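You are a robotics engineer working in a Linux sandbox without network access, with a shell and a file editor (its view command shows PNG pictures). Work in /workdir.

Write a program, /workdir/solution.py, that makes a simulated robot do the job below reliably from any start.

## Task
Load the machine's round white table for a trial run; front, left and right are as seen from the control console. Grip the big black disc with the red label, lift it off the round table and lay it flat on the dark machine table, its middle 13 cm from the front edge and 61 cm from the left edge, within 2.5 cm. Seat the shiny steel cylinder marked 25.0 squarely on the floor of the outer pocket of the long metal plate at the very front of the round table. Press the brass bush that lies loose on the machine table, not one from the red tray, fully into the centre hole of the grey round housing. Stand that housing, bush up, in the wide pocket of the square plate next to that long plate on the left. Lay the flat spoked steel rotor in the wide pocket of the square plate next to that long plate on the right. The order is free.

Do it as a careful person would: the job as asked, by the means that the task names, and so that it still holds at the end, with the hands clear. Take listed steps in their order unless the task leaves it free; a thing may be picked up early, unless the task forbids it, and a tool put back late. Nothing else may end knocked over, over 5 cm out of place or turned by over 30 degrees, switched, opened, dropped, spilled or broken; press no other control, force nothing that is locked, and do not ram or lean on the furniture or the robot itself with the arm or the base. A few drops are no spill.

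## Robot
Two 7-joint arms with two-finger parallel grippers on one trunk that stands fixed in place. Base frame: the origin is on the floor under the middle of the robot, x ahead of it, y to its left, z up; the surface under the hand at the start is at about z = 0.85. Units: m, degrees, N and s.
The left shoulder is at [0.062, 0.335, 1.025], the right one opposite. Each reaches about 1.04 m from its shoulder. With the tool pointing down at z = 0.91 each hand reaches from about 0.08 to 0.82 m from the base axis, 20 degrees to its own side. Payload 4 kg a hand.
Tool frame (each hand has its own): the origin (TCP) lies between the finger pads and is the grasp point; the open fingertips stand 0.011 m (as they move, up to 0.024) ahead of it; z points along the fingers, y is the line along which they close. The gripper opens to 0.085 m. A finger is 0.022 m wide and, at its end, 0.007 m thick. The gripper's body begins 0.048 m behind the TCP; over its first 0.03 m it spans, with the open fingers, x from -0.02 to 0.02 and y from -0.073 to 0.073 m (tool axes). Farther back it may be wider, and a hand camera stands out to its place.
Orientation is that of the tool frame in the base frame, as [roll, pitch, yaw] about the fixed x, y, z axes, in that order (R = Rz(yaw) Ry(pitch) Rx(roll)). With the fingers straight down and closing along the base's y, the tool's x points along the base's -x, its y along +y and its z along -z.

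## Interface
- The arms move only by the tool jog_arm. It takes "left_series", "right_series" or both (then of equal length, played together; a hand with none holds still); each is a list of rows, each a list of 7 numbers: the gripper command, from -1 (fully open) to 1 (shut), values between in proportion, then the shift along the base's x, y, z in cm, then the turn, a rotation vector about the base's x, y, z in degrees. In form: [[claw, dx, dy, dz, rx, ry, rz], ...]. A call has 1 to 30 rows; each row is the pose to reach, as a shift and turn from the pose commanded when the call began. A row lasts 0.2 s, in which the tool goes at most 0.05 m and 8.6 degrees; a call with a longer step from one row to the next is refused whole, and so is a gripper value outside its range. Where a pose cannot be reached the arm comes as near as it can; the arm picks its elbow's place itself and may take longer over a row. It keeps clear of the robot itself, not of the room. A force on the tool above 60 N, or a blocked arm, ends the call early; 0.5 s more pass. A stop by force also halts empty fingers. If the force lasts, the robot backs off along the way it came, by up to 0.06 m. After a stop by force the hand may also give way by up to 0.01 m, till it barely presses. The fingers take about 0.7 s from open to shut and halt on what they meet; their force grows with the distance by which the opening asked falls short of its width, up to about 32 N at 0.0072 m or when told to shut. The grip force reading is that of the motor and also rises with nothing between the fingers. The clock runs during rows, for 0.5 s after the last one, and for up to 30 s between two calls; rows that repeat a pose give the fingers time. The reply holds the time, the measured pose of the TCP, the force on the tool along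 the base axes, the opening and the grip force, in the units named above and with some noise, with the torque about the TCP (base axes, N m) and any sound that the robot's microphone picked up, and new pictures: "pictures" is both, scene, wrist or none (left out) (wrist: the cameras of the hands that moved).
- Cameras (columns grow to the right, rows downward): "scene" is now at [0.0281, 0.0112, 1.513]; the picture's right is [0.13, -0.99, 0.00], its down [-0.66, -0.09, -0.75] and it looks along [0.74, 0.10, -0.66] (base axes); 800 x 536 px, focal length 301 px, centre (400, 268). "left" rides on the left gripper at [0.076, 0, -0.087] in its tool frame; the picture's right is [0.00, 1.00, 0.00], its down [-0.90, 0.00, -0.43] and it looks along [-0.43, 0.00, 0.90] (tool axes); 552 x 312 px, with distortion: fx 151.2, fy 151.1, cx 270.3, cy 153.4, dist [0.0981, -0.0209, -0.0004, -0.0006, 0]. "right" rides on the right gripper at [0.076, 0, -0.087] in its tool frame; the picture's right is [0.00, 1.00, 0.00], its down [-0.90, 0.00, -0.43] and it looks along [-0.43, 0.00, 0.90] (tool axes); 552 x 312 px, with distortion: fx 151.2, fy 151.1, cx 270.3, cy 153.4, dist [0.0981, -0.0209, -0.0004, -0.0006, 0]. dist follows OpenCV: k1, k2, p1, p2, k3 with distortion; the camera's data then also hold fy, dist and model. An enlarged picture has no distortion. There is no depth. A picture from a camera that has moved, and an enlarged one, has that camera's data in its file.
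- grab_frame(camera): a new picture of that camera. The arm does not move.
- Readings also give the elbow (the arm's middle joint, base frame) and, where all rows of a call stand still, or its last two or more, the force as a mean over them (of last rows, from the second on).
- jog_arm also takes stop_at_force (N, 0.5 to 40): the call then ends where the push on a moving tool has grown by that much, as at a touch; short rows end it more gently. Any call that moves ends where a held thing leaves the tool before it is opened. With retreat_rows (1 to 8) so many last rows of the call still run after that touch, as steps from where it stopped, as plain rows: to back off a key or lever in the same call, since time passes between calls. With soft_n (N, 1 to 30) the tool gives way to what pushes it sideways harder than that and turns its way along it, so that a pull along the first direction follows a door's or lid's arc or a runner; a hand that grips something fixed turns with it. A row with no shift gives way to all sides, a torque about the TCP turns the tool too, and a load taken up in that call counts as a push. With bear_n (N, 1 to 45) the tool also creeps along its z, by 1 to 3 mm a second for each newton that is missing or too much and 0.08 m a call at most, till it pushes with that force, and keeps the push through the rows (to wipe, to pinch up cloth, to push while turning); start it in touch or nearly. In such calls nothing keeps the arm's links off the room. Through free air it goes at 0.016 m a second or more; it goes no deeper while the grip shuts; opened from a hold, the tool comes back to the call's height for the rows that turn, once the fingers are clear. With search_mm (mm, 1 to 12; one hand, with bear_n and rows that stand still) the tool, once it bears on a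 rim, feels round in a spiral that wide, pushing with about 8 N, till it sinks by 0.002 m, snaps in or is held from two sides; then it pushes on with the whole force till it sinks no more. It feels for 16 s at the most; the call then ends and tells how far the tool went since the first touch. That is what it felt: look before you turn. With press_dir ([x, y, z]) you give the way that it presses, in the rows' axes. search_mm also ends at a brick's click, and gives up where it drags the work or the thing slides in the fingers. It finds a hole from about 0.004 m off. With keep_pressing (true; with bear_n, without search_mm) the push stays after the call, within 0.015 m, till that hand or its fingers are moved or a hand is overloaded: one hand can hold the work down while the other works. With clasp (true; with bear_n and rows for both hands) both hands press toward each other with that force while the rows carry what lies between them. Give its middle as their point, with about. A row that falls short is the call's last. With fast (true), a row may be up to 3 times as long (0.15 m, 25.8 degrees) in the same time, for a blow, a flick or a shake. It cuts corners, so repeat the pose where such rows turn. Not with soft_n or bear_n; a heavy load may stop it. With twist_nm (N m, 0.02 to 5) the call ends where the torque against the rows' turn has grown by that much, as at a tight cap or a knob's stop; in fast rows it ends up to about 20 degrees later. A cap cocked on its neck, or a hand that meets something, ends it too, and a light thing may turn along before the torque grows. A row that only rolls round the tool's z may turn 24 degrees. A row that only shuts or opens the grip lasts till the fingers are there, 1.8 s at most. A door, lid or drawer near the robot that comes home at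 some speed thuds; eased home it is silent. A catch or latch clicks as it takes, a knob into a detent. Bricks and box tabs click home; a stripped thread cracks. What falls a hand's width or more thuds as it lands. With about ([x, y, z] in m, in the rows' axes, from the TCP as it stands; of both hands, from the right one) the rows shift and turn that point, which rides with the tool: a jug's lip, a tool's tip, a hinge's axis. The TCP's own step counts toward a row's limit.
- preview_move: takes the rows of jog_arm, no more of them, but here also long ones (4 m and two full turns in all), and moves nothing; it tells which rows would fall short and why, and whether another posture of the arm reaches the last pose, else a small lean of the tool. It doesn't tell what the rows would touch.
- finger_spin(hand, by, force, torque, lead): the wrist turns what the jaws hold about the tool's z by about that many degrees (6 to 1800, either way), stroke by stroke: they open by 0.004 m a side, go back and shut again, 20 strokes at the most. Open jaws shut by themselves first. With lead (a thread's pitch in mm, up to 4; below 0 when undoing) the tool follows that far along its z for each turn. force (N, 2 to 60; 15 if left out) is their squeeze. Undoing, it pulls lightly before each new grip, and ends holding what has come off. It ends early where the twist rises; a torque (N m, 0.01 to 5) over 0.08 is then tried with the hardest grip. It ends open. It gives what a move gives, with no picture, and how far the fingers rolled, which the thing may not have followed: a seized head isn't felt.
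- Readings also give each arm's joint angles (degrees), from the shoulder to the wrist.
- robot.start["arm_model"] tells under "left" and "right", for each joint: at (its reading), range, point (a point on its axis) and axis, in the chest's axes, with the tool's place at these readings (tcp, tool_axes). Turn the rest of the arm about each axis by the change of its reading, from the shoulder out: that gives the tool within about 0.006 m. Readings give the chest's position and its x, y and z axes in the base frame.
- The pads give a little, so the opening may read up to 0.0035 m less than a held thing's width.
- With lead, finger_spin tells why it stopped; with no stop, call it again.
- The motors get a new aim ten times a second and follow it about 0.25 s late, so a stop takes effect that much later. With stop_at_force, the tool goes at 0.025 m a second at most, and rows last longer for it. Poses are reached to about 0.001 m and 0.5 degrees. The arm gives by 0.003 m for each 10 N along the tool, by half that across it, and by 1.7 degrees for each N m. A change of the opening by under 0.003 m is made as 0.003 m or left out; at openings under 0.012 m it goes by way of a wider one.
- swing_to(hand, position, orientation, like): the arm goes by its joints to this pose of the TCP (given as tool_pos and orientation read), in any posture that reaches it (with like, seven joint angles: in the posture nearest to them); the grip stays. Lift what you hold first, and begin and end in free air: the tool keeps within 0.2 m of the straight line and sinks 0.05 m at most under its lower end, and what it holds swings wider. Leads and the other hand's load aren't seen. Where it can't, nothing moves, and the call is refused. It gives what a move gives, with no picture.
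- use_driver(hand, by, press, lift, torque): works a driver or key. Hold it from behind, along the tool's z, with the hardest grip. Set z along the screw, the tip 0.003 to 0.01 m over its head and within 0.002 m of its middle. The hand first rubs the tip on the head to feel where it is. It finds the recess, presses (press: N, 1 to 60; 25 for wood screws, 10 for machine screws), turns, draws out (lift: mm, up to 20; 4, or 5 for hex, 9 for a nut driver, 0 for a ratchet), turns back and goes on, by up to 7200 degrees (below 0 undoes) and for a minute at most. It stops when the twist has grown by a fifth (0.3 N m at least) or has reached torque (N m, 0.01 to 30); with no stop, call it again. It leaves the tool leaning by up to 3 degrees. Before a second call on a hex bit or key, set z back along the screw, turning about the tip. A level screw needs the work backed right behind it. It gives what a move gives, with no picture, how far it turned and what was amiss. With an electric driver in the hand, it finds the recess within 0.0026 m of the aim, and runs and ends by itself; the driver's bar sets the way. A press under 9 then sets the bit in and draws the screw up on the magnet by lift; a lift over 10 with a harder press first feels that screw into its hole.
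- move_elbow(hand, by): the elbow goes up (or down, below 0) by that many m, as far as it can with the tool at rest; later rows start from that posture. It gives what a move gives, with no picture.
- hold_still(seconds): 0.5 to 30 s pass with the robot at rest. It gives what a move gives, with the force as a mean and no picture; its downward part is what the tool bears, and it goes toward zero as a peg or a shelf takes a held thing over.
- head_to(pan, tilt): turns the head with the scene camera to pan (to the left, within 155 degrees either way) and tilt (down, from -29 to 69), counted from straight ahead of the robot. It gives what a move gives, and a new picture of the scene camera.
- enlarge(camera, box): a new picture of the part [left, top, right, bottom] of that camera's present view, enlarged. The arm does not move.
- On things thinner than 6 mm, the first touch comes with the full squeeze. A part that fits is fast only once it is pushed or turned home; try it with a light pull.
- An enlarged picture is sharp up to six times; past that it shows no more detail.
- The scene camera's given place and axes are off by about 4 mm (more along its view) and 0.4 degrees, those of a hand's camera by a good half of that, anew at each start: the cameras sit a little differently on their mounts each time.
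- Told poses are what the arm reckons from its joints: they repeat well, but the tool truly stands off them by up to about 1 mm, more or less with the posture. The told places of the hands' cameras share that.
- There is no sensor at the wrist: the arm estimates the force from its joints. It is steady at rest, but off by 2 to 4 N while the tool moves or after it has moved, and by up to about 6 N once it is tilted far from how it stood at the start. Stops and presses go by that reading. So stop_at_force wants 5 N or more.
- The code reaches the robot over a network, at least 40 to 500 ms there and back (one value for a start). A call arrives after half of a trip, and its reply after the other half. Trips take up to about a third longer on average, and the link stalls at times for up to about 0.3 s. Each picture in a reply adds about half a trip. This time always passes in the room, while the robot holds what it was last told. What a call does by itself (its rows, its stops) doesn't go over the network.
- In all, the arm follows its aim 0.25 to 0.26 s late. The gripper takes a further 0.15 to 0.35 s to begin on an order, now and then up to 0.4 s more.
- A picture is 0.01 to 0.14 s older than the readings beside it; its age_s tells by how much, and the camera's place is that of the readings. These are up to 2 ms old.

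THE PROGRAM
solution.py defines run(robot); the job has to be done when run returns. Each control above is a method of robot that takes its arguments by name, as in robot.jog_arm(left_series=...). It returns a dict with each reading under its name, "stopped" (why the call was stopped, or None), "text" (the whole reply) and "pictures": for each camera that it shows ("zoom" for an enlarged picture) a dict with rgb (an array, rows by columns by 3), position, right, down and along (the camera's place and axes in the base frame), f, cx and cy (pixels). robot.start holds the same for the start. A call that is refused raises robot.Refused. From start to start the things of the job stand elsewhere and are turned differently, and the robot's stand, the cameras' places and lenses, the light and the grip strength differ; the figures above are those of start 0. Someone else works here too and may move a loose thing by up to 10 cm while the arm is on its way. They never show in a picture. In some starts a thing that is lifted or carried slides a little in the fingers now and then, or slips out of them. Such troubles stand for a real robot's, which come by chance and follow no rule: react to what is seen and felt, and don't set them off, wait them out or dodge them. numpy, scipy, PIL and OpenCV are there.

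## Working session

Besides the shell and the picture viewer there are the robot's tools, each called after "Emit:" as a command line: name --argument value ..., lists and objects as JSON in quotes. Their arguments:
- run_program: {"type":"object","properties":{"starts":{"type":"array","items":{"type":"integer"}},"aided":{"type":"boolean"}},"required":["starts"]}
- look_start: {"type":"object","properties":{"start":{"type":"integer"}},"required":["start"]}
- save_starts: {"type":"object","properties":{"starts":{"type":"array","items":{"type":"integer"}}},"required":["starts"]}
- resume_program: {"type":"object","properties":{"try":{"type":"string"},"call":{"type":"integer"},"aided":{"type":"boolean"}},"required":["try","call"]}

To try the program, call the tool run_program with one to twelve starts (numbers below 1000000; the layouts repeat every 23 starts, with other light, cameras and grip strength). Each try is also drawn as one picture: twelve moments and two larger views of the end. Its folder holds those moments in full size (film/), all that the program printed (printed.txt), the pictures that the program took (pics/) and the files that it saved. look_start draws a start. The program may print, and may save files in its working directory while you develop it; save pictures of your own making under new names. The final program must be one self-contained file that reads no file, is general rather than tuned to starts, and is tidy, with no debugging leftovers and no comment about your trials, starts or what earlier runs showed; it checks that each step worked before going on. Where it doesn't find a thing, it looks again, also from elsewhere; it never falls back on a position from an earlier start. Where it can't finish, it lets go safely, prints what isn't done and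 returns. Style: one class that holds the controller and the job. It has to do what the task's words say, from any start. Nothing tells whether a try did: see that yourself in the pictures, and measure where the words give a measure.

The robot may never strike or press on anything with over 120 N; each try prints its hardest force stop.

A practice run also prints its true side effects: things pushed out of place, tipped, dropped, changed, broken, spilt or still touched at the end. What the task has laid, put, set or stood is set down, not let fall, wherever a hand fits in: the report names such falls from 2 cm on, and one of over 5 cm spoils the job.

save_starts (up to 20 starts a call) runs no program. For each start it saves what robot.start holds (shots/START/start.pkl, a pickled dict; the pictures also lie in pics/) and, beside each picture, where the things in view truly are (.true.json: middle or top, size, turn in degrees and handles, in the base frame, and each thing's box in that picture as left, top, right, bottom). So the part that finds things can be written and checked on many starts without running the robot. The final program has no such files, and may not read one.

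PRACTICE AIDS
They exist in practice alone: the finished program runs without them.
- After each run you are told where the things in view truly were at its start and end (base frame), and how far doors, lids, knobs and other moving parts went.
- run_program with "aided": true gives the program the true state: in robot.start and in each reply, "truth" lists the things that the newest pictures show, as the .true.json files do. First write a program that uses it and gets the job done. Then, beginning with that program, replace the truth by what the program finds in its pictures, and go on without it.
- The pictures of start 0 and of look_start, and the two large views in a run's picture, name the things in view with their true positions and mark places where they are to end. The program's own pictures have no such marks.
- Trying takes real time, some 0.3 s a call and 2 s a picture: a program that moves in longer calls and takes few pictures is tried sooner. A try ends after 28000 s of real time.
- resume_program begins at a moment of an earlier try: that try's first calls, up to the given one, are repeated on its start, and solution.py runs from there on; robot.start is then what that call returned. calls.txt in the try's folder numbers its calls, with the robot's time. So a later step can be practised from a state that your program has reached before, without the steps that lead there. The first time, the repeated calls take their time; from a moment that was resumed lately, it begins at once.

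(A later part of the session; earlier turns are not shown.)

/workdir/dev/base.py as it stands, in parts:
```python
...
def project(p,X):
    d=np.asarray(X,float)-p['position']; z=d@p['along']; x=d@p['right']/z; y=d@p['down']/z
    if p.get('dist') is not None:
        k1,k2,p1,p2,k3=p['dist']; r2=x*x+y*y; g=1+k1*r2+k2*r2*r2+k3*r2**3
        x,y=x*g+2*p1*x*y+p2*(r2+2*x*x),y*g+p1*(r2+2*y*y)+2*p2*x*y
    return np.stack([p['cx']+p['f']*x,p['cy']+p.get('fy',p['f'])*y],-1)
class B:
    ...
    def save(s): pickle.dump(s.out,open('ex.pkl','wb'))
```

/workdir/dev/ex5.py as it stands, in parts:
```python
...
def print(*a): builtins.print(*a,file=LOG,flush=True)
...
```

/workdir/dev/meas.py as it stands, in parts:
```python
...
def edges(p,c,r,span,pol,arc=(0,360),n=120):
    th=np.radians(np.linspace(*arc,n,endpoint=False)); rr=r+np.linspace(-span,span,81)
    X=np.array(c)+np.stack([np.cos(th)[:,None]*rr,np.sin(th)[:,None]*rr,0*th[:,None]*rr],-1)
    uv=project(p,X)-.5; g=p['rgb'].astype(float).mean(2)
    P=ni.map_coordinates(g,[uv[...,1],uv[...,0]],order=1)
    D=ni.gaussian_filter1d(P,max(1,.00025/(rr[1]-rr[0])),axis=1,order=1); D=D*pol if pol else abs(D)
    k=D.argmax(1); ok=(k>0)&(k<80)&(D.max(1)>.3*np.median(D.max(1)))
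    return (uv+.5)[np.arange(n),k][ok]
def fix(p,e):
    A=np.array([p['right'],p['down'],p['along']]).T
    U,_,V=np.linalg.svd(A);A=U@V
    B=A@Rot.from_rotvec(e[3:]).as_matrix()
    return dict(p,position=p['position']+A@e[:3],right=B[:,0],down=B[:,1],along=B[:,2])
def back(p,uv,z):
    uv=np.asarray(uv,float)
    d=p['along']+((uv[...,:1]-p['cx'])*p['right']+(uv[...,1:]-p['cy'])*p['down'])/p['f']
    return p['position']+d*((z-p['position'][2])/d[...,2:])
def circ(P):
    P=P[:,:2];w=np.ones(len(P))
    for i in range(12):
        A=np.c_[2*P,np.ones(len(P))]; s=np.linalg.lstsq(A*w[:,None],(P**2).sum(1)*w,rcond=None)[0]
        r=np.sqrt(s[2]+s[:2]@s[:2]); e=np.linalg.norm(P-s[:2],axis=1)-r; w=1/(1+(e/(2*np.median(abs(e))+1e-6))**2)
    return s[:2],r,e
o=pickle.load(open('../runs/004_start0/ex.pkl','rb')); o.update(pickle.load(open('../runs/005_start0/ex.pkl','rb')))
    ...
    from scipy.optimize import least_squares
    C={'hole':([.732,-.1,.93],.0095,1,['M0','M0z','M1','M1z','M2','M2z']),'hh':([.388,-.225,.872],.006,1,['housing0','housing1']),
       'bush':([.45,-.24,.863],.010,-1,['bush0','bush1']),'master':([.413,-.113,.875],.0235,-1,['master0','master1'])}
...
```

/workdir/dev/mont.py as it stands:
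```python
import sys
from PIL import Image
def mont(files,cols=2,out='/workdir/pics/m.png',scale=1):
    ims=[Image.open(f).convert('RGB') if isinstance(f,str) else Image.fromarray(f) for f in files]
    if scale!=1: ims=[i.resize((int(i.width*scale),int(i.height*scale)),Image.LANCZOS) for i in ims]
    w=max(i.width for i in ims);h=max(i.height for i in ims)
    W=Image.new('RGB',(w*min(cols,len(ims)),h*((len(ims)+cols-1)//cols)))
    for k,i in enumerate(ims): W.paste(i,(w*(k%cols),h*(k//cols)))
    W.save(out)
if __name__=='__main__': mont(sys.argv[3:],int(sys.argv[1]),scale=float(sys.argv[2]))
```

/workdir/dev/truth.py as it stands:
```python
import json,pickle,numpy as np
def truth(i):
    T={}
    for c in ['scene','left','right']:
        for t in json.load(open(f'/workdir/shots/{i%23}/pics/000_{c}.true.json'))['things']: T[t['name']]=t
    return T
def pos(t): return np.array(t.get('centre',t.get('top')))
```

View /workdir/pics/m.png

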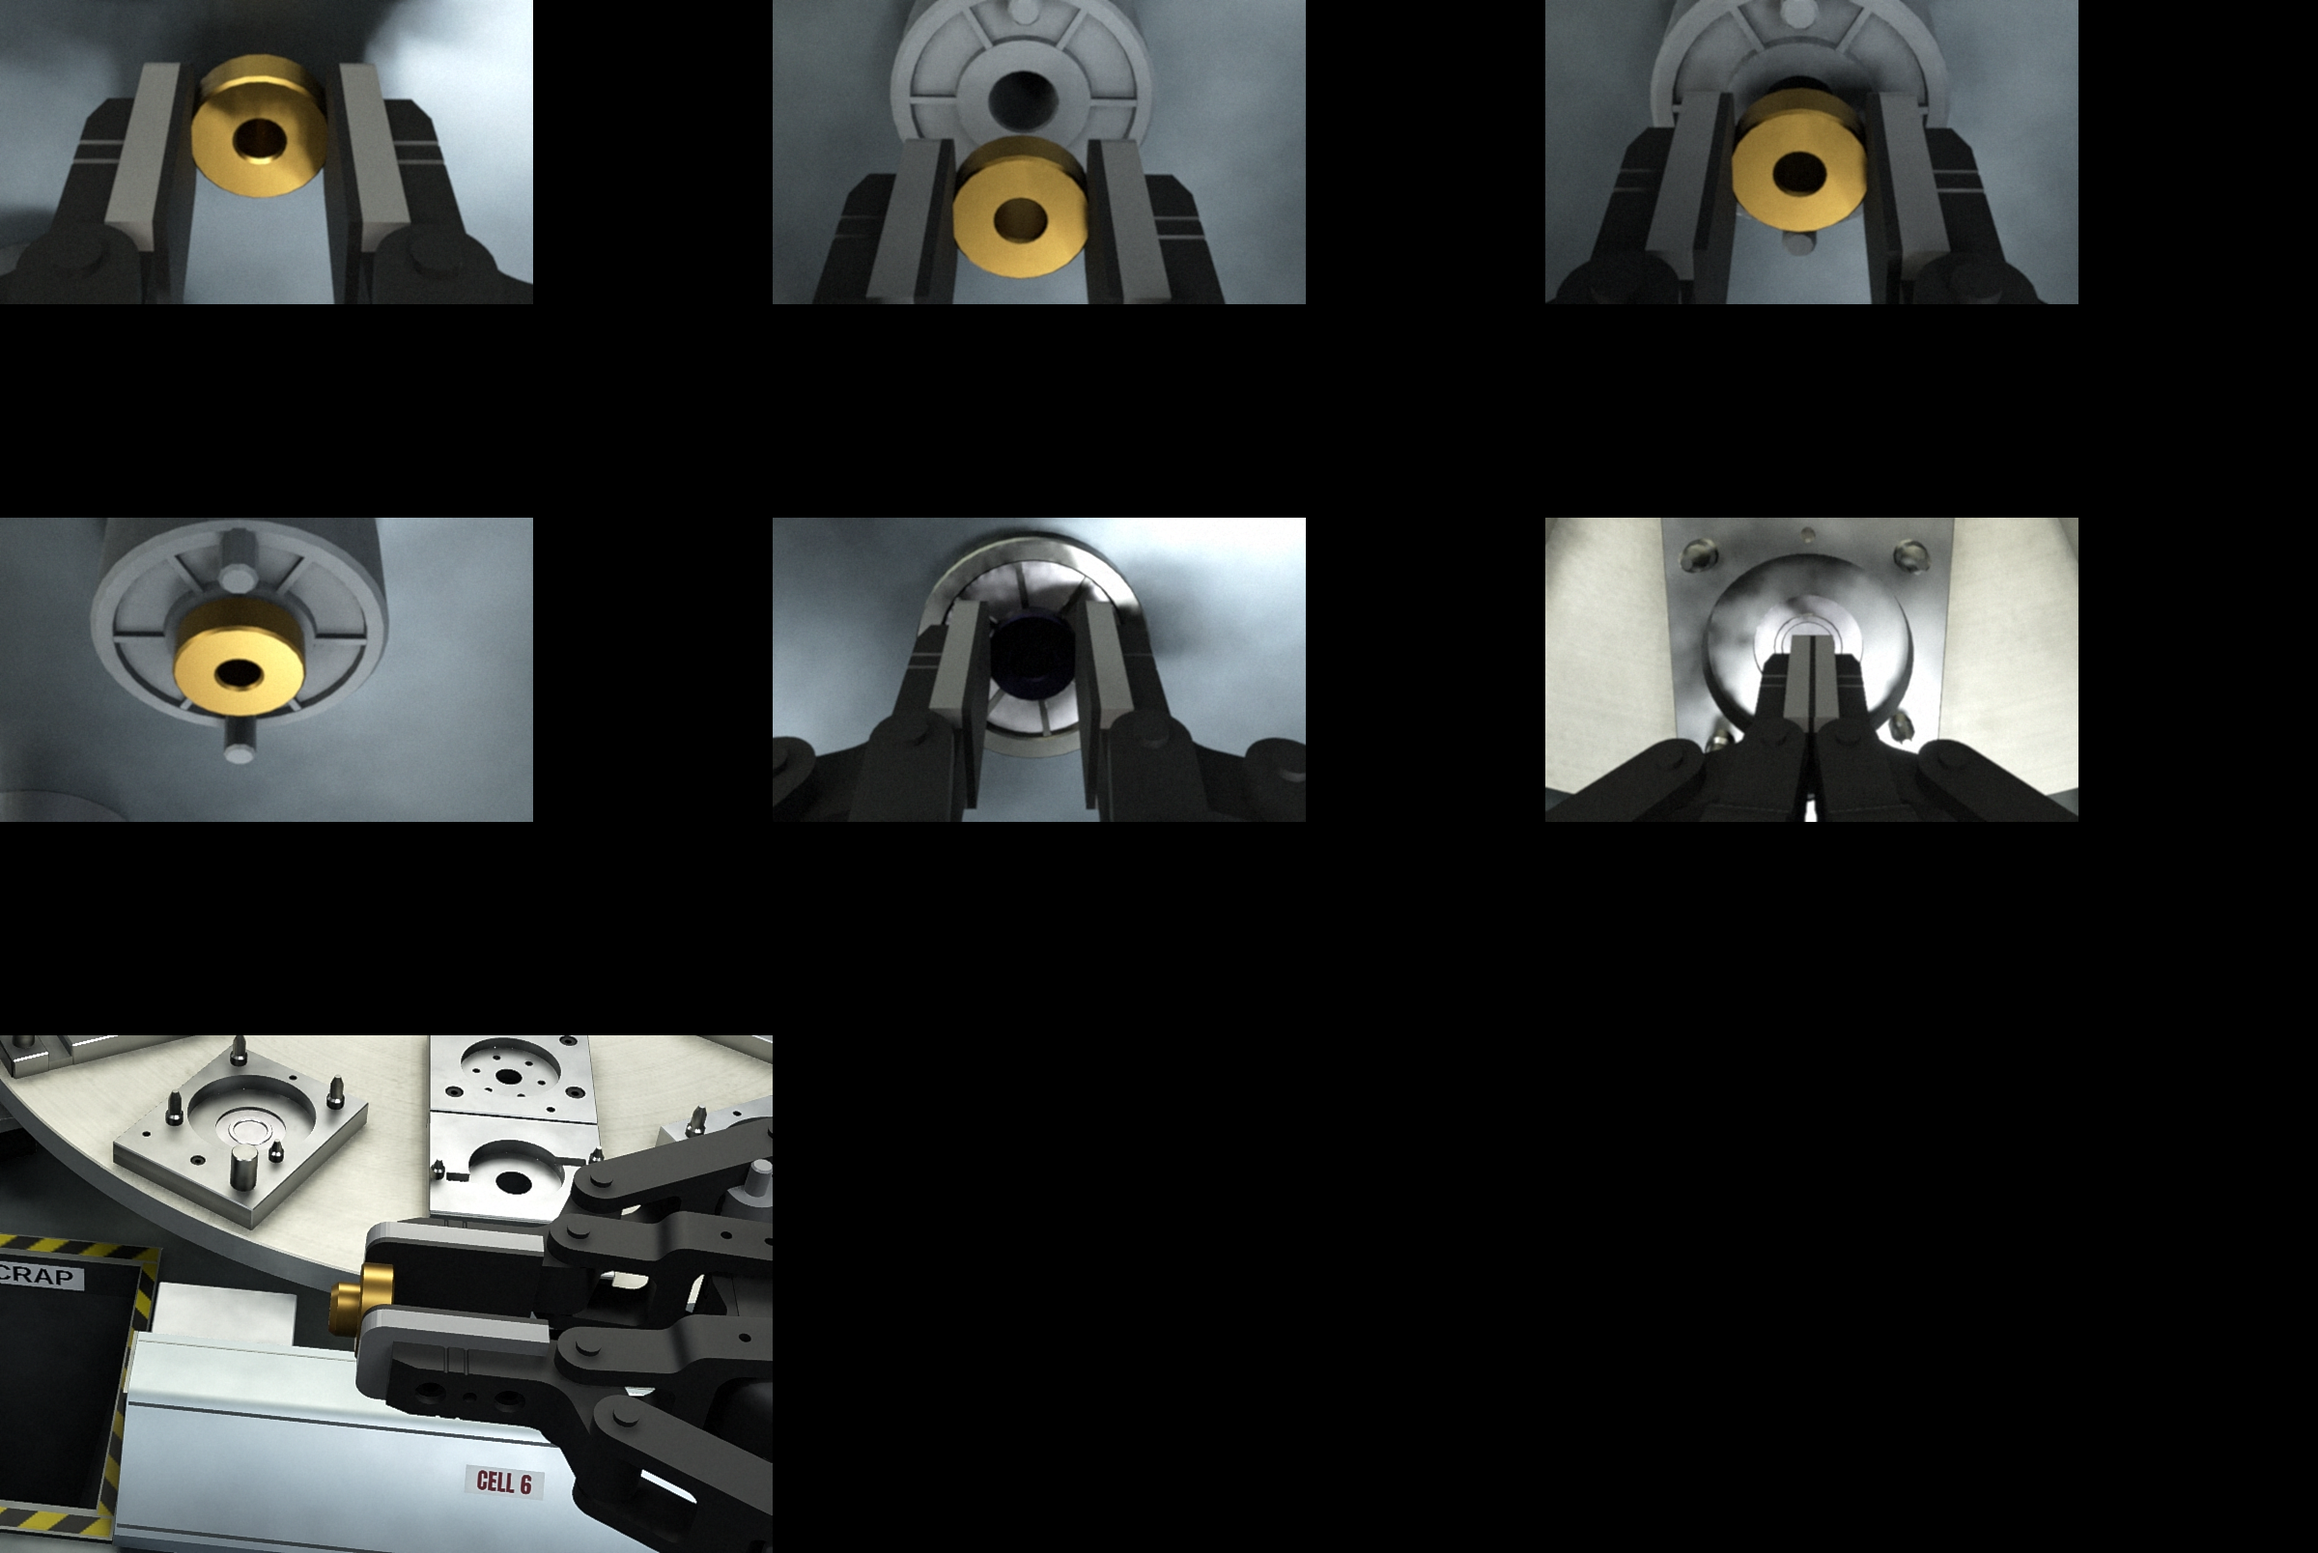

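```bash
cd /workdir/dev; cat > m3.py <<'E'
from meas import *
from scipy.optimize import least_squares
from scipy.signal import find_peaks
o.update(pickle.load(open('../runs/007_start0/ex.pkl','rb')))
C={'hole':([.732,-.1,.93],.0095,1,['M0z','M1z','M2z']),'hh':([.388,-.225,.8725],.006,1,['housing0','housing1','b1']),
   'bush':([.45,-.24,.863],.010,-1,['bush0','bush1']),'master':([.413,-.113,.875],.0235,-1,['master0','master1'])}
obs=[];x0=[0]*6
for j,(n,(c,r,pol,ks)) in enumerate(C.items()):
    x0+=[*c,r]
    for k in ks:
        cc=np.array(c);rr=r
        for span in (.005,.003,.001):
            uv=edges(o[k],cc,rr,span,pol,(90,270) if k in('master1','bush1') else (0,360)); c2,rr,e=circ(back(o[k],uv,c[2])); cc[:2]=c2
        obs.append((j,k,uv[abs(e)<.0003]))
x0=np.array(x0)
def res(x):
    out=[x[:3]/.003*.3,x[3:6]/.005*.3,((x-x0)[6:].reshape(-1,4)[:,:3]/.0003).ravel()*1.0]
    for j,k,uv in obs:
        c=x[6+4*j:10+4*j]; P=back(fix(o[k],x[:6]),uv,c[2]); out.append((np.linalg.norm(P[:,:2]-c[:2],axis=1)-c[3])*1000)
    return np.concatenate(out)
s=least_squares(res,x0,x_scale=.001); e0=s.x[:6]; np.save('e0.npy',e0)
print(np.round(s.x[:3]*1000,2),np.degrees(s.x[3:6]).round(3)); print((s.x[6:].reshape(-1,4)*1000).round(2))
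def prof(k,c,rmax,arc=(0,360)):
    p=fix(o[k],e0); th=np.radians(np.linspace(*arc,90)); rr=np.arange(.002,rmax,.00005)
    X=np.array(c)+np.stack([np.cos(th)[:,None]*rr,np.sin(th)[:,None]*rr,0*th[:,None]*rr],-1)
    uv=project(p,X)-.5; P=ni.map_coordinates(p['rgb'].astype(float).mean(2),[uv[...,1],uv[...,0]],order=1)
    D=np.median(ni.gaussian_filter1d(P,2,axis=1,order=1),0); i,_=find_peaks(abs(D),prominence=.35)
    print(k,arc,'cam',((p['position']-c)*1000).round(),[(round(float(rr[j])*1000,2),round(float(D[j]),1)) for j in i])
def ctr(k,c,r,pol):
    cc=np.array(c);p=fix(o[k],e0)
    for span in (.002,.001): c2,r,e=circ(back(p,edges(p,cc,r,span,pol),c[2])); cc[:2]=c2
    return cc
X=s.x[6:].reshape(-1,4)[:,:3]
prof('M0z',X[0],.028,(-30,30));prof('M0z',X[0],.028,(150,210));prof('M1z',X[0],.04,(10,20))
prof('housing0',X[1],.027);prof('bush0',X[2],.013);prof('bush1',X[2],.02,(-8,8));prof('master0',X[3],.027);prof('master1',X[3],.045,(-8,8))
c=ctr('rotor0',[.4,-.525,.862],.01,1);prof('rotor0',c,.03);prof('rotor1',c,.04,(5,15));prof('rotor1',c,.04,(190,200))
c=ctr('disc',[.78,-.135,.995],.0105,-1);prof('disc',c,.015);prof('disc1',c,.025,(190,200))
c=np.array([.76,.0385,.929]);prof('L0',c,.04,(10,40));prof('L0',c,.04,(220,250));prof('L1',c,.05,(20,30))
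E
python3 m3.py
```

```text
[4.04 3.05 2.12] [-0.177 -0.869 -1.3  ]
[[ 732.62  -99.97  929.92    9.21]
 [ 388.82 -224.96  872.78    6.13]
 [ 450.56 -239.96  863.21    9.93]
 [ 413.41 -112.88  875.4    23.42]]
M0z (-30, 30) cam [ -2.  -5. 185.] [(9.2, 12.8), (21.95, -4.6), (24.5, -1.0), (25.65, 13.6), (25.75, 13.6)]
M0z (150, 210) cam [ -2.  -5. 185.] [(9.25, 8.6), (20.8, -0.7), (24.4, 2.5), (25.6, -1.6)]
M1z (10, 20) cam [-85. -26. 189.] [(3.45, 0.6), (5.8, 0.4), (9.15, 14.1), (10.35, -0.5), (15.55, -0.7), (21.2, -3.1), (29.95, 7.8)]
housing0 (0, 360) cam [  4.  -3. 159.] [(6.1, 6.5), (11.8, -4.2), (12.4, 2.2), (19.45, -3.1), (20.15, 5.2), (22.75, -2.4), (23.55, -1.9)]
bush0 (0, 360) cam [  5.  -4. 159.] [(2.9, 1.8), (3.95, 10.0), (9.95, -8.5), (10.35, 0.7)]
bush1 (-8, 8) cam [ 83.  -4. 105.] [(2.5, -0.7), (3.75, 10.6), (4.9, 0.7), (6.75, 0.5), (9.8, 5.1), (10.75, -12.7), (14.55, -5.1), (19.65, 0.6)]
master0 (0, 360) cam [  4.  -5. 153.] [(4.4, 0.5), (6.15, -0.4), (23.35, -5.6)]
master1 (-8, 8) cam [ 82.  -5. 100.] [(2.8, -0.5), (6.1, -0.4), (7.45, -0.6), (8.65, -0.8), (10.3, -0.4), (12.4, -0.4), (14.95, -0.6), (20.45, -0.6), (23.0, 11.7), (24.15, -10.4), (35.1, -4.1), (38.8, -10.5)]
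rotor0 (0, 360) cam [  4.  -4. 161.] [(2.2, -0.6), (4.8, -2.7), (5.4, 2.2), (9.6, -0.7), (10.25, 13.6), (20.3, -10.7), (21.35, 7.5), (25.75, -5.2), (26.4, 0.6)]
rotor1 (5, 15) cam [ 83.  -5. 107.] [(2.95, 0.6), (4.9, 2.0), (9.55, 2.8), (10.45, -1.8), (13.55, 4.6), (14.55, 3.0), (20.85, -0.6), (22.9, -8.6), (27.3, 4.1), (28.1, -4.7), (31.7, -2.9), (33.6, 0.7), (36.15, -1.4)]
rotor1 (190, 200) cam [ 83.  -5. 107.] [(4.6, 5.0), (5.85, -3.6), (10.05, 9.1), (16.15, -3.3), (18.3, 5.5), (19.45, -7.6), (23.4, -0.7)]
disc (0, 360) cam [  5.  -5. 172.] [(4.2, -1.2), (5.6, 2.1), (10.45, -2.1), (11.3, 3.4)]
disc1 (190, 200) cam [-177.  -44.  167.] [(4.0, 0.6), (5.7, 3.5), (10.8, -0.5), (13.0, -3.6), (21.6, 0.7), (24.75, 0.6)]
L0 (10, 40) cam [  1.  -5. 185.] [(3.2, 0.5), (9.5, -4.0), (10.25, 5.0), (12.0, -3.7), (12.85, 3.9), (17.45, -0.8), (19.35, -2.8), (20.1, 2.3), (33.25, -3.8), (37.0, 10.0)]
L0 (220, 250) cam [  1.  -5. 185.] [(5.95, 0.4), (8.0, -3.0), (8.8, 2.6), (10.4, -2.8), (11.25, 2.5), (17.85, -1.8), (29.45, -0.9), (33.45, 1.5), (35.2, 1.8)]
L1 (20, 30) cam [-78. -42. 191.] [(8.5, -6.7), (9.5, 6.9), (18.3, -6.2), (19.3, 6.0), (20.9, -0.4), (31.55, -1.6), (35.5, 0.4), (41.45, 4.6)]
```

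```bash
cd /workdir/dev; cat > p1_vision.py <<'E'
"""Loads the machine's round table: disc off, then cylinder, rotor and bushed housing in.

Every part and pocket is round, so each is modelled as a few level circles and found by
their edges: roughly with the scene camera, then closely with a hand camera whose mounting
error is measured first. Lengths are in metres unless marked MM, angles in degrees.
"""
import cv2
import numpy as np
from scipy import ndimage
from scipy.optimize import least_squares
from scipy.spatial.transform import Rotation

MM = 0.001
UP = np.array([0.0, 0.0, 1.0])

# Circles seen from above: radius and height over the foot in mm, contrast (1: lighter
# outside, -1: darker outside, 0: either) and weight (below 0: must not be there).
BUSH_RINGS = [(3.95, 13, 1, 1), (9.95, 13, 0, 1)]
HOUSING_RINGS = [(20.1, 22.5, 1, 0.7), (23.4, 22, 0, 1)]
RINGS = {
    "disc": [(90, 46, 0, 2), (5.6, 56, 1, 0.5), (10.45, 56, -1, 0.5)],
    "knob": [(5.6, 56, 1, 1), (10.45, 56, -1, 1)],
    "cylinder": [(23.4, 25, 0, 1), (6.1, 22.5, 1, -0.5), (10.25, 12, 1, -0.3)],
    "rotor": [(5.4, 12, 0, 0.4), (10.25, 12, 1, 1), (21.5, 9, 0, 1), (26.3, 9, 0, 1)],
    "bush": BUSH_RINGS,
    "housing": [(6.1, 22.5, 1, 1.5), (11.9, 22.5, 0, 0.5)] + HOUSING_RINGS,
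    "bushed housing": [(r, z + 16, s, w) for r, z, s, w in BUSH_RINGS] + HOUSING_RINGS,
    "outer pocket": [(9.2, 0, 1, 2), (24.5, 8.3, 0, 1)],
    "wide pocket": [(34.5, 8.3, 0, 2), (34.3, 0, 0, 1), (18.6, 0, 0, 0.5), (11.6, 0, 0, 0.5)],
    "round table": [(350, 0, -1, 1)],
}


def heading_vector(heading):
    return np.array([np.cos(np.radians(heading)), np.sin(np.radians(heading)), 0.0])


def bearing(vector):
    return float(np.degrees(np.arctan2(vector[1], vector[0])))


def apart(a, b):
    """Level distance between two points."""
    return float(np.hypot(a[0] - b[0], a[1] - b[1]))


def at_height(point, z):
    return np.array([point[0], point[1], z])


def project(view, points):
    """Pixel indices (column, row) of points given in the base frame."""
    local = (np.asarray(points) - view["position"]) @ view["axes"]
    depth = np.maximum(local[..., 2], 1e-3)
    x, y = local[..., 0] / depth, local[..., 1] / depth
    if view.get("dist") is not None:
        r2 = np.minimum(x * x + y * y, 4.0)
        stretch = 1 + view["dist"][0] * r2 + view["dist"][1] * r2 * r2
        x, y = x * stretch, y * stretch
    return np.stack([view["cx"] + view["f"] * x, view["cy"] + view["f"] * y], -1) - 0.5


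def on_plane(view, pixels, point, normal=UP):
    """Where the rays through pixels of an enlarged picture meet a plane."""
    flat = (pixels + 0.5 - [view["cx"], view["cy"]]) / view["f"]
    rays = np.column_stack([flat, np.ones(len(flat))]) @ view["axes"].T
    return view["position"] + rays * ((point - view["position"]) @ normal / (rays @ normal))[:, None]


def remounted(view, error):
    """The view with its camera shifted by error[:3] and turned by error[3:], in its own axes."""
    return dict(view, position=view["position"] + view["axes"] @ error[:3],
                axes=view["axes"] @ Rotation.from_rotvec(error[3:]).as_matrix())


def colours(view, points):
    """RGB at a two-dimensional array of points; NaN outside the picture."""
    pixels = project(view, points).astype(np.float32)
    return cv2.remap(view["rgb"].astype(np.float32), pixels, None, cv2.INTER_LINEAR,
                     borderMode=cv2.BORDER_CONSTANT, borderValue=[np.nan] * 3)


def spokes(count, axis=UP):
    """Unit vectors all round an axis."""
    first = np.cross([0.0, 1.0, 0.0], axis)
    first /= np.linalg.norm(first)
    turn = np.linspace(0, 2 * np.pi, count, endpoint=False)[:, None]
    return np.cos(turn) * first + np.sin(turn) * np.cross(axis, first)


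def level_grid(centre, steps, pitch):
    along = np.arange(-steps[0], steps[0] + 1)[:, None, None] * [pitch, 0, 0]
    across = np.arange(-steps[1], steps[1] + 1)[None, :, None] * [0, pitch, 0]
    return centre + along + across


def edge_field(image, signed):
    """Edge directions as complex numbers of size below 1; unsigned ones have a doubled angle."""
    image = cv2.GaussianBlur(np.sqrt(image + 8), (0, 0), 1.0)
    slope = np.nan_to_num(np.gradient(image, axis=0) + 1j * np.gradient(image, axis=1))
    power = (abs(slope) ** 2).mean(2)
    floor = 3 * np.median(power[power > 0]) + 1e-4 if power.any() else 1.0
    if signed:
        return slope.mean(2) / np.sqrt(power + floor)
    return (slope ** 2).mean(2) / (power + floor)


def ring_scores(view, rings, centre, span, pitch):
    """How well the rings fit (1 at best) with their foot at each point of a level grid."""
    steps = np.ceil(np.broadcast_to(span, 2) / pitch).astype(int)
    total = 0
    for radius, height, sign, weight in rings:
        pad = int(radius * MM / pitch) + 3
        field = edge_field(colours(view, level_grid(centre + height * MM * UP, steps + pad, pitch)), sign)
        offset = np.arange(-pad, pad + 1)[:, None] + 1j * np.arange(-pad, pad + 1)
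        band = np.maximum(0, 1 - abs(abs(offset) - radius * MM / pitch))
        kernel = band / band.sum() * np.exp(1j * np.angle(offset) * (1 if sign else 2))
        fit = sum(cv2.filter2D(np.float32(part(field)), -1, np.float32(part(kernel)))
                  for part in (np.real, np.imag))[pad:-pad, pad:-pad] * (sign or 1)
        total = total + weight * (fit if weight > 0 else np.maximum(2 * fit - 1, 0))
    return level_grid(centre, steps, pitch), total / sum(max(ring[3], 0) for ring in rings)


def brassiness(rgb):
    """1 for the colour of brass, 0 for greys."""
    red, green, blue = np.moveaxis(np.nan_to_num(rgb), -1, 0)
    return np.clip(((np.minimum(red, 1.25 * green) - blue) / (red + 20) - 0.25) / 0.15, 0, 1)


def search(view, kind, centre, span, pitch):
    """The best place for the foot of a thing within span of centre, and its score."""
    grid, score = ring_scores(view, RINGS[kind], centre, span, pitch)
    if kind in ("bush", "bushed housing"):
        brass = brassiness(colours(view, grid + RINGS[kind][0][1] * MM * UP))
        score *= np.minimum(1, 2.5 * cv2.GaussianBlur(brass, (0, 0), 5 * MM / pitch))
    best = np.unravel_index(np.argmax(score), score.shape)
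    return grid[best], float(score[best])


def ring_edges(view, ring, foot, axis, span):
    """Pixels of the strongest edge within span of a ring, all round it."""
    radius, height, sign, _ = ring
    pitch = 0.05 * MM
    offsets = np.arange(-span - MM, span + MM, pitch)
    out = spokes(120, axis)
    centre = foot + height * MM * axis
    profile = colours(view, centre + out[:, None] * (radius * MM + offsets)[:, None])
    slope = np.nan_to_num(ndimage.gaussian_filter1d(profile, 4, axis=1, order=1))
    slope = sign * slope.mean(2) if sign else np.sqrt((slope ** 2).mean(2))
    peaks = (slope > np.roll(slope, 1, 1)) & (slope >= np.roll(slope, -1, 1)) & (abs(offsets) < span)
    strength = slope * peaks
    clear = strength.max(1) > max(0.3, 0.2 * np.percentile(strength.max(1), 75))
    return project(view, centre + out * (radius * MM + offsets[strength.argmax(1)])[:, None])[clear]


def ring_misfit(view, ring, pixels, foot, axis=UP):
    """How far, in mm, each edge pixel lies outside the ring."""
    centre = foot + ring[1] * MM * axis
    return np.linalg.norm(on_plane(view, pixels, centre, axis) - centre, axis=1) / MM - ring[0]
E
cat > t1.py <<'E'
import pickle,time
from p1_vision import *
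def V(p):
    A=np.array([p['right'],p['down'],p['along']]).T; U,_,W=np.linalg.svd(A); return dict(p,axes=U@W)
N={'cylinder':'setting master','rotor':'rotor','bush':'brass bush','housing':'tall housing'}
if __name__=='__main__':
  for s in [1,2,4,5,7,19]:
    o=pickle.load(open(f'../runs/006_start{s}/ex.pkl','rb')); T=o['T']; t=time.time()
    d=T['machine table front']+[.602,.04,0]
    c,sc=search(V(o['s']),'round table',np.array([.95,0,.925]),.4,.004); print(s,'dial',((c-d)*1000).round()[:2],round(sc,2),end=' ')
    c,sc=search(V(o['dial']),'round table',c,.03,.002); print(((c-d)*1000).round()[:2],round(sc,2),end=' ')
    c,sc=search(V(o['dial']),'disc',at_height(c,.939),.35,.002); print('disc',((c-T['disc'])*1000).round()[:2],round(sc,2))
    for k,n in N.items():
        out=[];fa=0
        for tile in('t0','t1'):
            g,S=ring_scores(V(o[tile]),RINGS[k],T['machine table front'],(.14,.7),.001)
            near=np.linalg.norm((g-T[n])[...,:2],axis=-1)<.02
            c,sc=search(V(o[tile]),k,T['machine table front'],(.14,.7),.001)
            out.append((round(float(S[near].max()),2),round(float(S[~near].max()),2),round(sc,2),round(apart(c,T[n])*1000)))
        hand=[round(search(V(o[m]),k,at_height(T[m],.85),.02,.0004)[1],2) for m in N.values()] if s!=5 else ''
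        print('   ',k,out,hand)
    print('   ',round(time.time()-t,1))
E
python3 t1.py
```

```text
1 dial [-10.  12.] 0.73 [-6. 12.] 0.74 disc [-6. 11.] 0.69
    cylinder [(0.99, 0.78, 0.99, 8), (0.0, 0.77, 0.77, 422)] [0.95, 0.66, 0.23, 0.48]
    rotor [(0.0, 0.54, 0.54, 366), (0.71, 0.52, 0.71, 8)] [0.28, 0.78, 0.23, 0.44]
    bush [(0.98, 0.8, 0.98, 9), (0.97, 0.81, 0.97, 9)] [-0.0, -0.0, 0.61, -0.0]
    housing [(0.83, 0.42, 0.83, 8), (0.81, 0.56, 0.81, 8)] [0.39, 0.35, 0.31, 0.87]
    6.3
2 dial [-4.  4.] 0.72 [-4.  2.] 0.7 disc [-2.  1.] 0.69
    cylinder [(0.98, 0.76, 0.98, 3), (0.37, 0.71, 0.71, 312)] [0.97, 0.68, 0.22, 0.5]
    rotor [(0.0, 0.44, 0.44, 325), (0.66, 0.39, 0.66, 3)] [0.3, 0.76, 0.24, 0.42]
    bush [(0.97, 0.79, 0.97, 3), (0.97, 0.81, 0.97, 3)] [-0.0, -0.0, 0.6, -0.0]
    housing [(0.81, 0.45, 0.81, 3), (0.75, 0.55, 0.75, 3)] [0.33, 0.33, 0.34, 0.85]
    6.1
4 dial [-10.  12.] 0.7 [-12.   8.] 0.51 disc [-4.  9.] 0.59
    cylinder [(0.21, 0.66, 0.66, 235), (0.89, 0.73, 0.89, 10)] [0.9, 0.68, 0.25, 0.45]
    rotor [(0.0, 0.42, 0.42, 407), (0.66, 0.38, 0.66, 12)] [0.25, 0.72, 0.24, 0.45]
    bush [(0.97, 0.77, 0.97, 7), (0.96, 0.78, 0.96, 8)] [-0.0, -0.0, 0.66, -0.0]
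    housing [(0.76, 0.45, 0.76, 6), (0.01, 0.55, 0.55, 380)] [0.31, 0.32, 0.35, 0.86]
    6.1
5 dial [-2. -8.] 0.75 [ 0. -8.] 0.76 disc [-0. -7.] 0.69
    cylinder [(0.98, 0.76, 0.98, 8), (0.0, 0.7, 0.7, 189)] 
    rotor [(0.0, 0.47, 0.47, 385), (0.18, 0.45, 0.45, 384)] 
    bush [(0.95, 0.81, 0.95, 6), (0.97, 0.84, 0.97, 6)] 
    housing [(0.86, 0.46, 0.86, 7), (0.84, 0.45, 0.84, 6)] 
    5.4
7 dial [0. 4.] 0.71 [2. 4.] 0.66 disc [0. 5.] 0.68
    cylinder [(0.94, 0.89, 0.94, 5), (0.0, 0.88, 0.88, 259)] [0.95, 0.55, 0.23, 0.52]
    rotor [(0.81, 0.43, 0.81, 7), (0.83, 0.31, 0.83, 7)] [0.25, 0.74, 0.24, 0.43]
    bush [(0.98, 0.8, 0.98, 7), (0.98, 0.85, 0.98, 7)] [0.0, 0.0, 0.59, -0.0]
    housing [(0.85, 0.6, 0.85, 6), (0.14, 0.64, 0.64, 146)] [0.33, 0.35, 0.36, 0.88]
    6.0
19 dial [28.  4.] 0.44 [6. 2.] 0.47 disc [8. 1.] 0.71
    cylinder [(0.94, 0.73, 0.94, 6), (0.0, 0.74, 0.74, 658)] [0.63, 0.53, 0.2, 0.5]
    rotor [(0.0, 0.4, 0.4, 403), (0.71, 0.3, 0.71, 5)] [0.27, 0.65, 0.24, 0.51]
    bush [(0.98, 0.8, 0.98, 6), (0.98, 0.8, 0.98, 6)] [0.13, 0.0, 0.62, -0.0]
    housing [(0.77, 0.48, 0.77, 6), (0.19, 0.59, 0.59, 391)] [0.26, 0.34, 0.33, 0.62]
    6.2
```

```bash
cd /workdir/dev; cat > t2.py <<'E'
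from t1 import *
from mont import mont
ims=[]
for s in [7,19]:
    o=pickle.load(open(f'../runs/006_start{s}/ex.pkl','rb')); T=o['T']
    for k,n in N.items():
        print(s,k,[round(float(ring_scores(V(o[n]),[r[:3]+(1,)],at_height(T[n],.85),.01,.0004)[1].max()),2) for r in RINGS[k]])
    for tile in('t0','t1'):
        g,S=ring_scores(V(o[tile]),RINGS['cylinder'],T['machine table front'],(.14,.7),.001)
        pk=(S==ndimage.maximum_filter(S,31))&(S>.5); print([(g[i,j][:2].round(3).tolist(),round(float(S[i,j]),2)) for i,j in zip(*np.nonzero(pk))])
    ims+=[cv2.resize(o['dial']['rgb'],(470,315)),o['brass bush']['rgb'],o['tall housing']['rgb']]
mont(ims,3,scale=.9)
E
python3 t2.py
```

```text
7 cylinder [0.94, 0.39, 0.32]
7 rotor [0.35, 0.89, 0.71, 0.81]
7 bush [0.51, 0.88]
7 housing [0.99, 0.57, 0.8, 0.89]
[([0.292, -0.007], 0.69), ([0.318, -0.152], 0.89), ([0.404, 0.097], 0.94)]
[([0.318, -0.152], 0.88)]
19 cylinder [0.6, 0.53, 0.34]
19 rotor [0.56, 0.79, 0.7, 0.53]
19 bush [0.55, 0.78]
19 housing [0.99, 0.57, 0.23, 0.69]
[([0.384, -0.035], 0.73), ([0.483, 0.222], 0.94)]
[([0.352, -0.426], 0.74)]
```

View /workdir/pics/m.png

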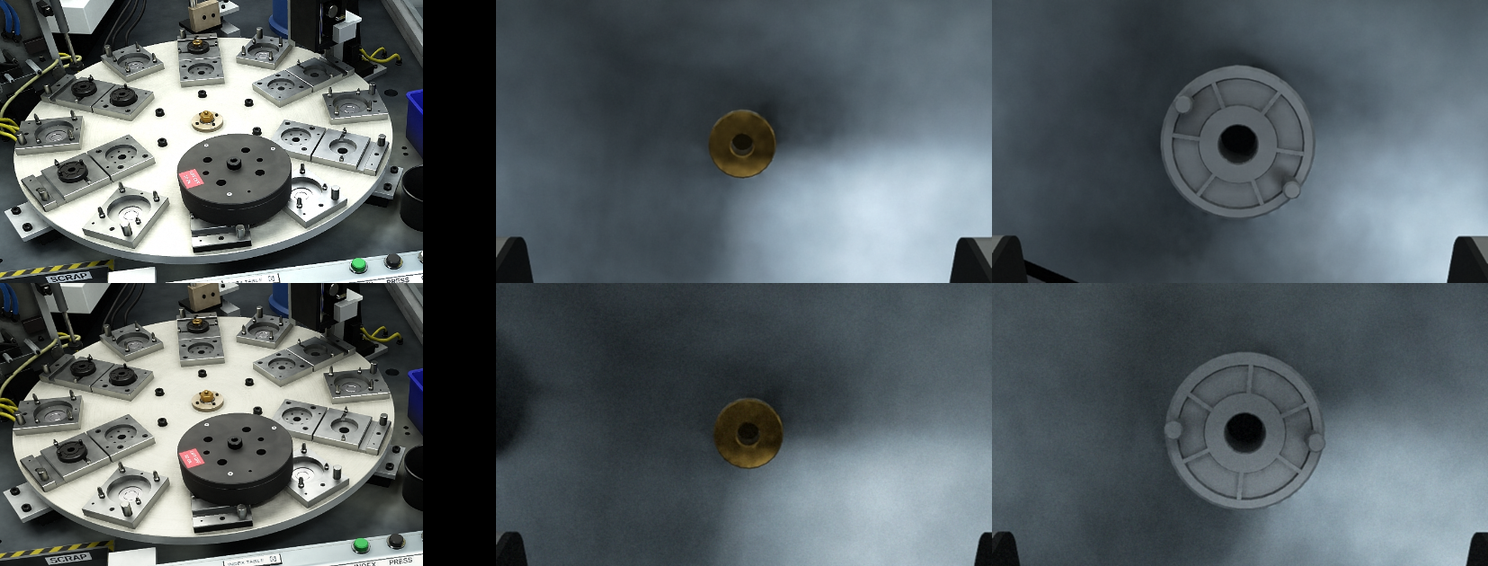

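```bash
cd /workdir/dev; python3 - <<'E'
s=open('p1_vision.py').read()
s=s.replace("BUSH_RINGS = [(3.95, 13, 1, 1), (9.95, 13, 0, 1)]","BUSH_RINGS = [(3.8, 13, 0, 1), (10.05, 13, 0, 1)]")
s=s.replace("""    total = 0
    for radius""","""    blur = 0.4 * pitch * view["f"] / np.linalg.norm(centre - view["position"])
    view = dict(view, rgb=cv2.GaussianBlur(view["rgb"].astype(np.float32), (0, 0), blur))
    total = 0
    for radius""")
s=s.replace("""        total = total + weight * (fit if weight > 0 else np.maximum(2 * fit - 1, 0))
""","""        if weight < 0:
            fit = ndimage.maximum_filter(np.clip(3 * fit - 1.8, 0, 1), int(25 * MM / pitch))
        total = total + weight * fit
""")
s+='''

def fit_foot(view, kind, foot):
    """Refines the level place of a thing whose foot is at a known height."""
    rings = [ring for ring in RINGS[kind] if ring[3] >= 1]
    for span in (1.0 * MM, 0.6 * MM):
        edges = [ring_edges(view, ring, foot, UP, span) for ring in rings]
        if sum(map(len, edges)) < 30:
            break

        def misfit(shift):
            return np.concatenate([ring[3] * ring_misfit(view, ring, pixels, foot + at_height(shift, 0) * MM)
                                   for ring, pixels in zip(rings, edges)])

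        foot = foot + at_height(least_squares(misfit, [0, 0], loss="cauchy", f_scale=0.5).x, 0) * MM
    return foot


def fit_mount(views, edges, ring, foot):
    """The camera's mounting error that makes all views of one ring agree, and the worst misfit."""
    spread = np.array([3 * MM, 3 * MM, 4 * MM, 0.005, 0.005, 0.005])

    def misfits(x):
        return [ring_misfit(remounted(view, x[:6] * spread), ring, pixels, foot + x[6:9] * MM) - x[9]
                for view, pixels in zip(views, edges)]

    def cost(x):
        return np.concatenate([part * 14 / np.sqrt(len(part)) for part in misfits(x)] + [x[:6], x[8:9]])

    x = least_squares(cost, np.zeros(10)).x
    return x[:6] * spread, foot + x[6:9] * MM, max(np.median(abs(part)) for part in misfits(x))


def stud_bearing(view, foot):
    """The direction of the line through the two studs on top of the housing."""
    pitch = 0.4 * MM
    _, score = ring_scores(view, [(2.3, 30, 0, 1)], foot, 24 * MM, pitch)
    score = ndimage.maximum_filter(score, 3)
    out = spokes(180)
    round_rim = ndimage.map_coordinates(score, (len(score) // 2 + out[:, :2] * 20.4 * MM / pitch).T, order=1)
    return bearing(out[np.argmax(round_rim + np.roll(round_rim, 90))])


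def find_edge(view, middle, facing, length, span, pitch):
    """How far from middle, along facing, a straight edge runs across; and how clear it is."""
    across = np.arange(-span, span, pitch)
    along = np.linspace(-length / 2, length / 2, int(length / pitch))
    strip = colours(view, middle + across[:, None, None] * heading_vector(facing)
                    + along[None, :, None] * heading_vector(facing + 90))
    score = edge_field(cv2.blur(strip, (7, 1)), False).real.mean(1)
    return across[np.argmax(score)], float(score.max())
'''
s=s.replace("cv2.blur(strip, (7, 1))","cv2.GaussianBlur(strip, (9, 1), 0)")
open('p1_vision.py','w').write(s)
E
python3 t1.py | grep -E "dial|cyl|bush"
cat > t3.py <<'E'
from t1 import *
from truth import truth
for s in [1,2,4,5,7,19]:
    o=pickle.load(open(f'../runs/006_start{s}/ex.pkl','rb')); T=o['T']; d=T['machine table front']+[.602,.04,0]
    v=V(o['s']); c,sc=search(v,'round table',np.array([.95,0,.925]),.4,.007); print(s,((c-d)*1000).round()[:2],round(sc,2),end=' ')
    c=at_height(c,.85);ys=np.arange(-20,20.1,.25)
    S=[sum(find_edge(v,c+heading_vector(y)*x+heading_vector(y+90)*-.1,y,.9,.04,.003)[1] for x in(-.732,-.465)) for y in ys]
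    print('yaw',ys[np.argmax(S)],round(max(S),2),round(np.median(S),2),end=' ')
    v=V(o['corner']); print(np.round(find_edge(v,d+[-.58,.87,0],90,.14,.04,.001),3),np.round(find_edge(v,d+[-.732,.72,0],0,.14,.04,.001),3),end=' ')
    if s!=5:
        v=V(o['tall housing']);c,_=search(v,'housing',at_height(T['tall housing'],.85),.02,.0005); c=fit_foot(v,'housing',c)
        print(round((stud_bearing(v,c)-truth(s)['tall housing']['yaw']+90)%180-90),end='')
    print()
E
python3 t3.py
```

```text
1 dial [-10.  12.] 0.73 [-6. 12.] 0.73 disc [-6. 11.] 0.69
    cylinder [(0.99, 0.47, 0.99, 8), (0.0, 0.43, 0.43, 408)] [0.92, 0.39, 0.23, 0.34]
    bush [(0.98, 0.72, 0.98, 9), (0.97, 0.74, 0.97, 9)] [0.0, -0.0, 0.81, -0.0]
2 dial [-4.  4.] 0.71 [-4.  2.] 0.7 disc [-2.  1.] 0.68
    cylinder [(0.62, 0.41, 0.62, 3), (0.38, 0.42, 0.42, 310)] [0.97, 0.43, 0.22, 0.28]
    bush [(0.98, 0.72, 0.98, 3), (0.98, 0.75, 0.98, 3)] [-0.0, -0.0, 0.84, -0.0]
4 dial [-6. 12.] 0.73 [-12.   8.] 0.53 disc [-4.  9.] 0.59
    cylinder [(0.22, 0.35, 0.35, 238), (0.89, 0.57, 0.89, 10)] [0.66, 0.41, 0.25, 0.3]
    bush [(0.97, 0.7, 0.97, 7), (0.96, 0.72, 0.96, 7)] [-0.0, -0.0, 0.82, -0.0]
5 dial [-2. -8.] 0.75 [ 0. -8.] 0.75 disc [-0. -7.] 0.68
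    cylinder [(0.55, 0.37, 0.55, 7), (0.0, 0.36, 0.36, 190)] 
    bush [(0.95, 0.75, 0.95, 6), (0.97, 0.8, 0.97, 6)] 
7 dial [0. 4.] 0.71 [2. 4.] 0.66 disc [0. 5.] 0.68
    cylinder [(0.6, 0.37, 0.6, 6), (0.0, 0.4, 0.4, 266)] [0.95, 0.26, 0.23, 0.39]
    bush [(0.97, 0.75, 0.97, 7), (0.97, 0.76, 0.97, 7)] [-0.0, 0.0, 0.8, -0.0]
19 dial [28.  4.] 0.46 [6. 2.] 0.47 disc [8. 1.] 0.71
    cylinder [(0.67, 0.45, 0.67, 6), (0.0, 0.35, 0.35, 642)] [0.66, 0.29, 0.21, 0.36]
    bush [(0.98, 0.75, 0.98, 6), (0.98, 0.73, 0.98, 6)] [0.09, -0.0, 0.78, -0.0]
1 [-6.  9.] 0.68 yaw 0.25 1.67 0.57 [0.002 0.811] [-0.001  0.833] 1
2 [-7.  2.] 0.65 yaw -0.75 1.57 0.59 [0.002 0.781] [0.001 0.84 ] 1
4 [-6.  9.] 0.77 yaw 0.25 1.55 0.65 [0.    0.817] [0.002 0.856] 0
5 [  1. -12.] 0.67 yaw -0.25 1.6 0.61 [0.002 0.677] [0.004 0.828] 
7 [0. 7.] 0.64 yaw 0.0 1.8 0.57 [-0.002  0.79 ] [0.002 0.846] 0
19 [28.  0.] 0.53 yaw 0.0 1.69 0.51 [0.005 0.601] [0.004 0.739] 0
```

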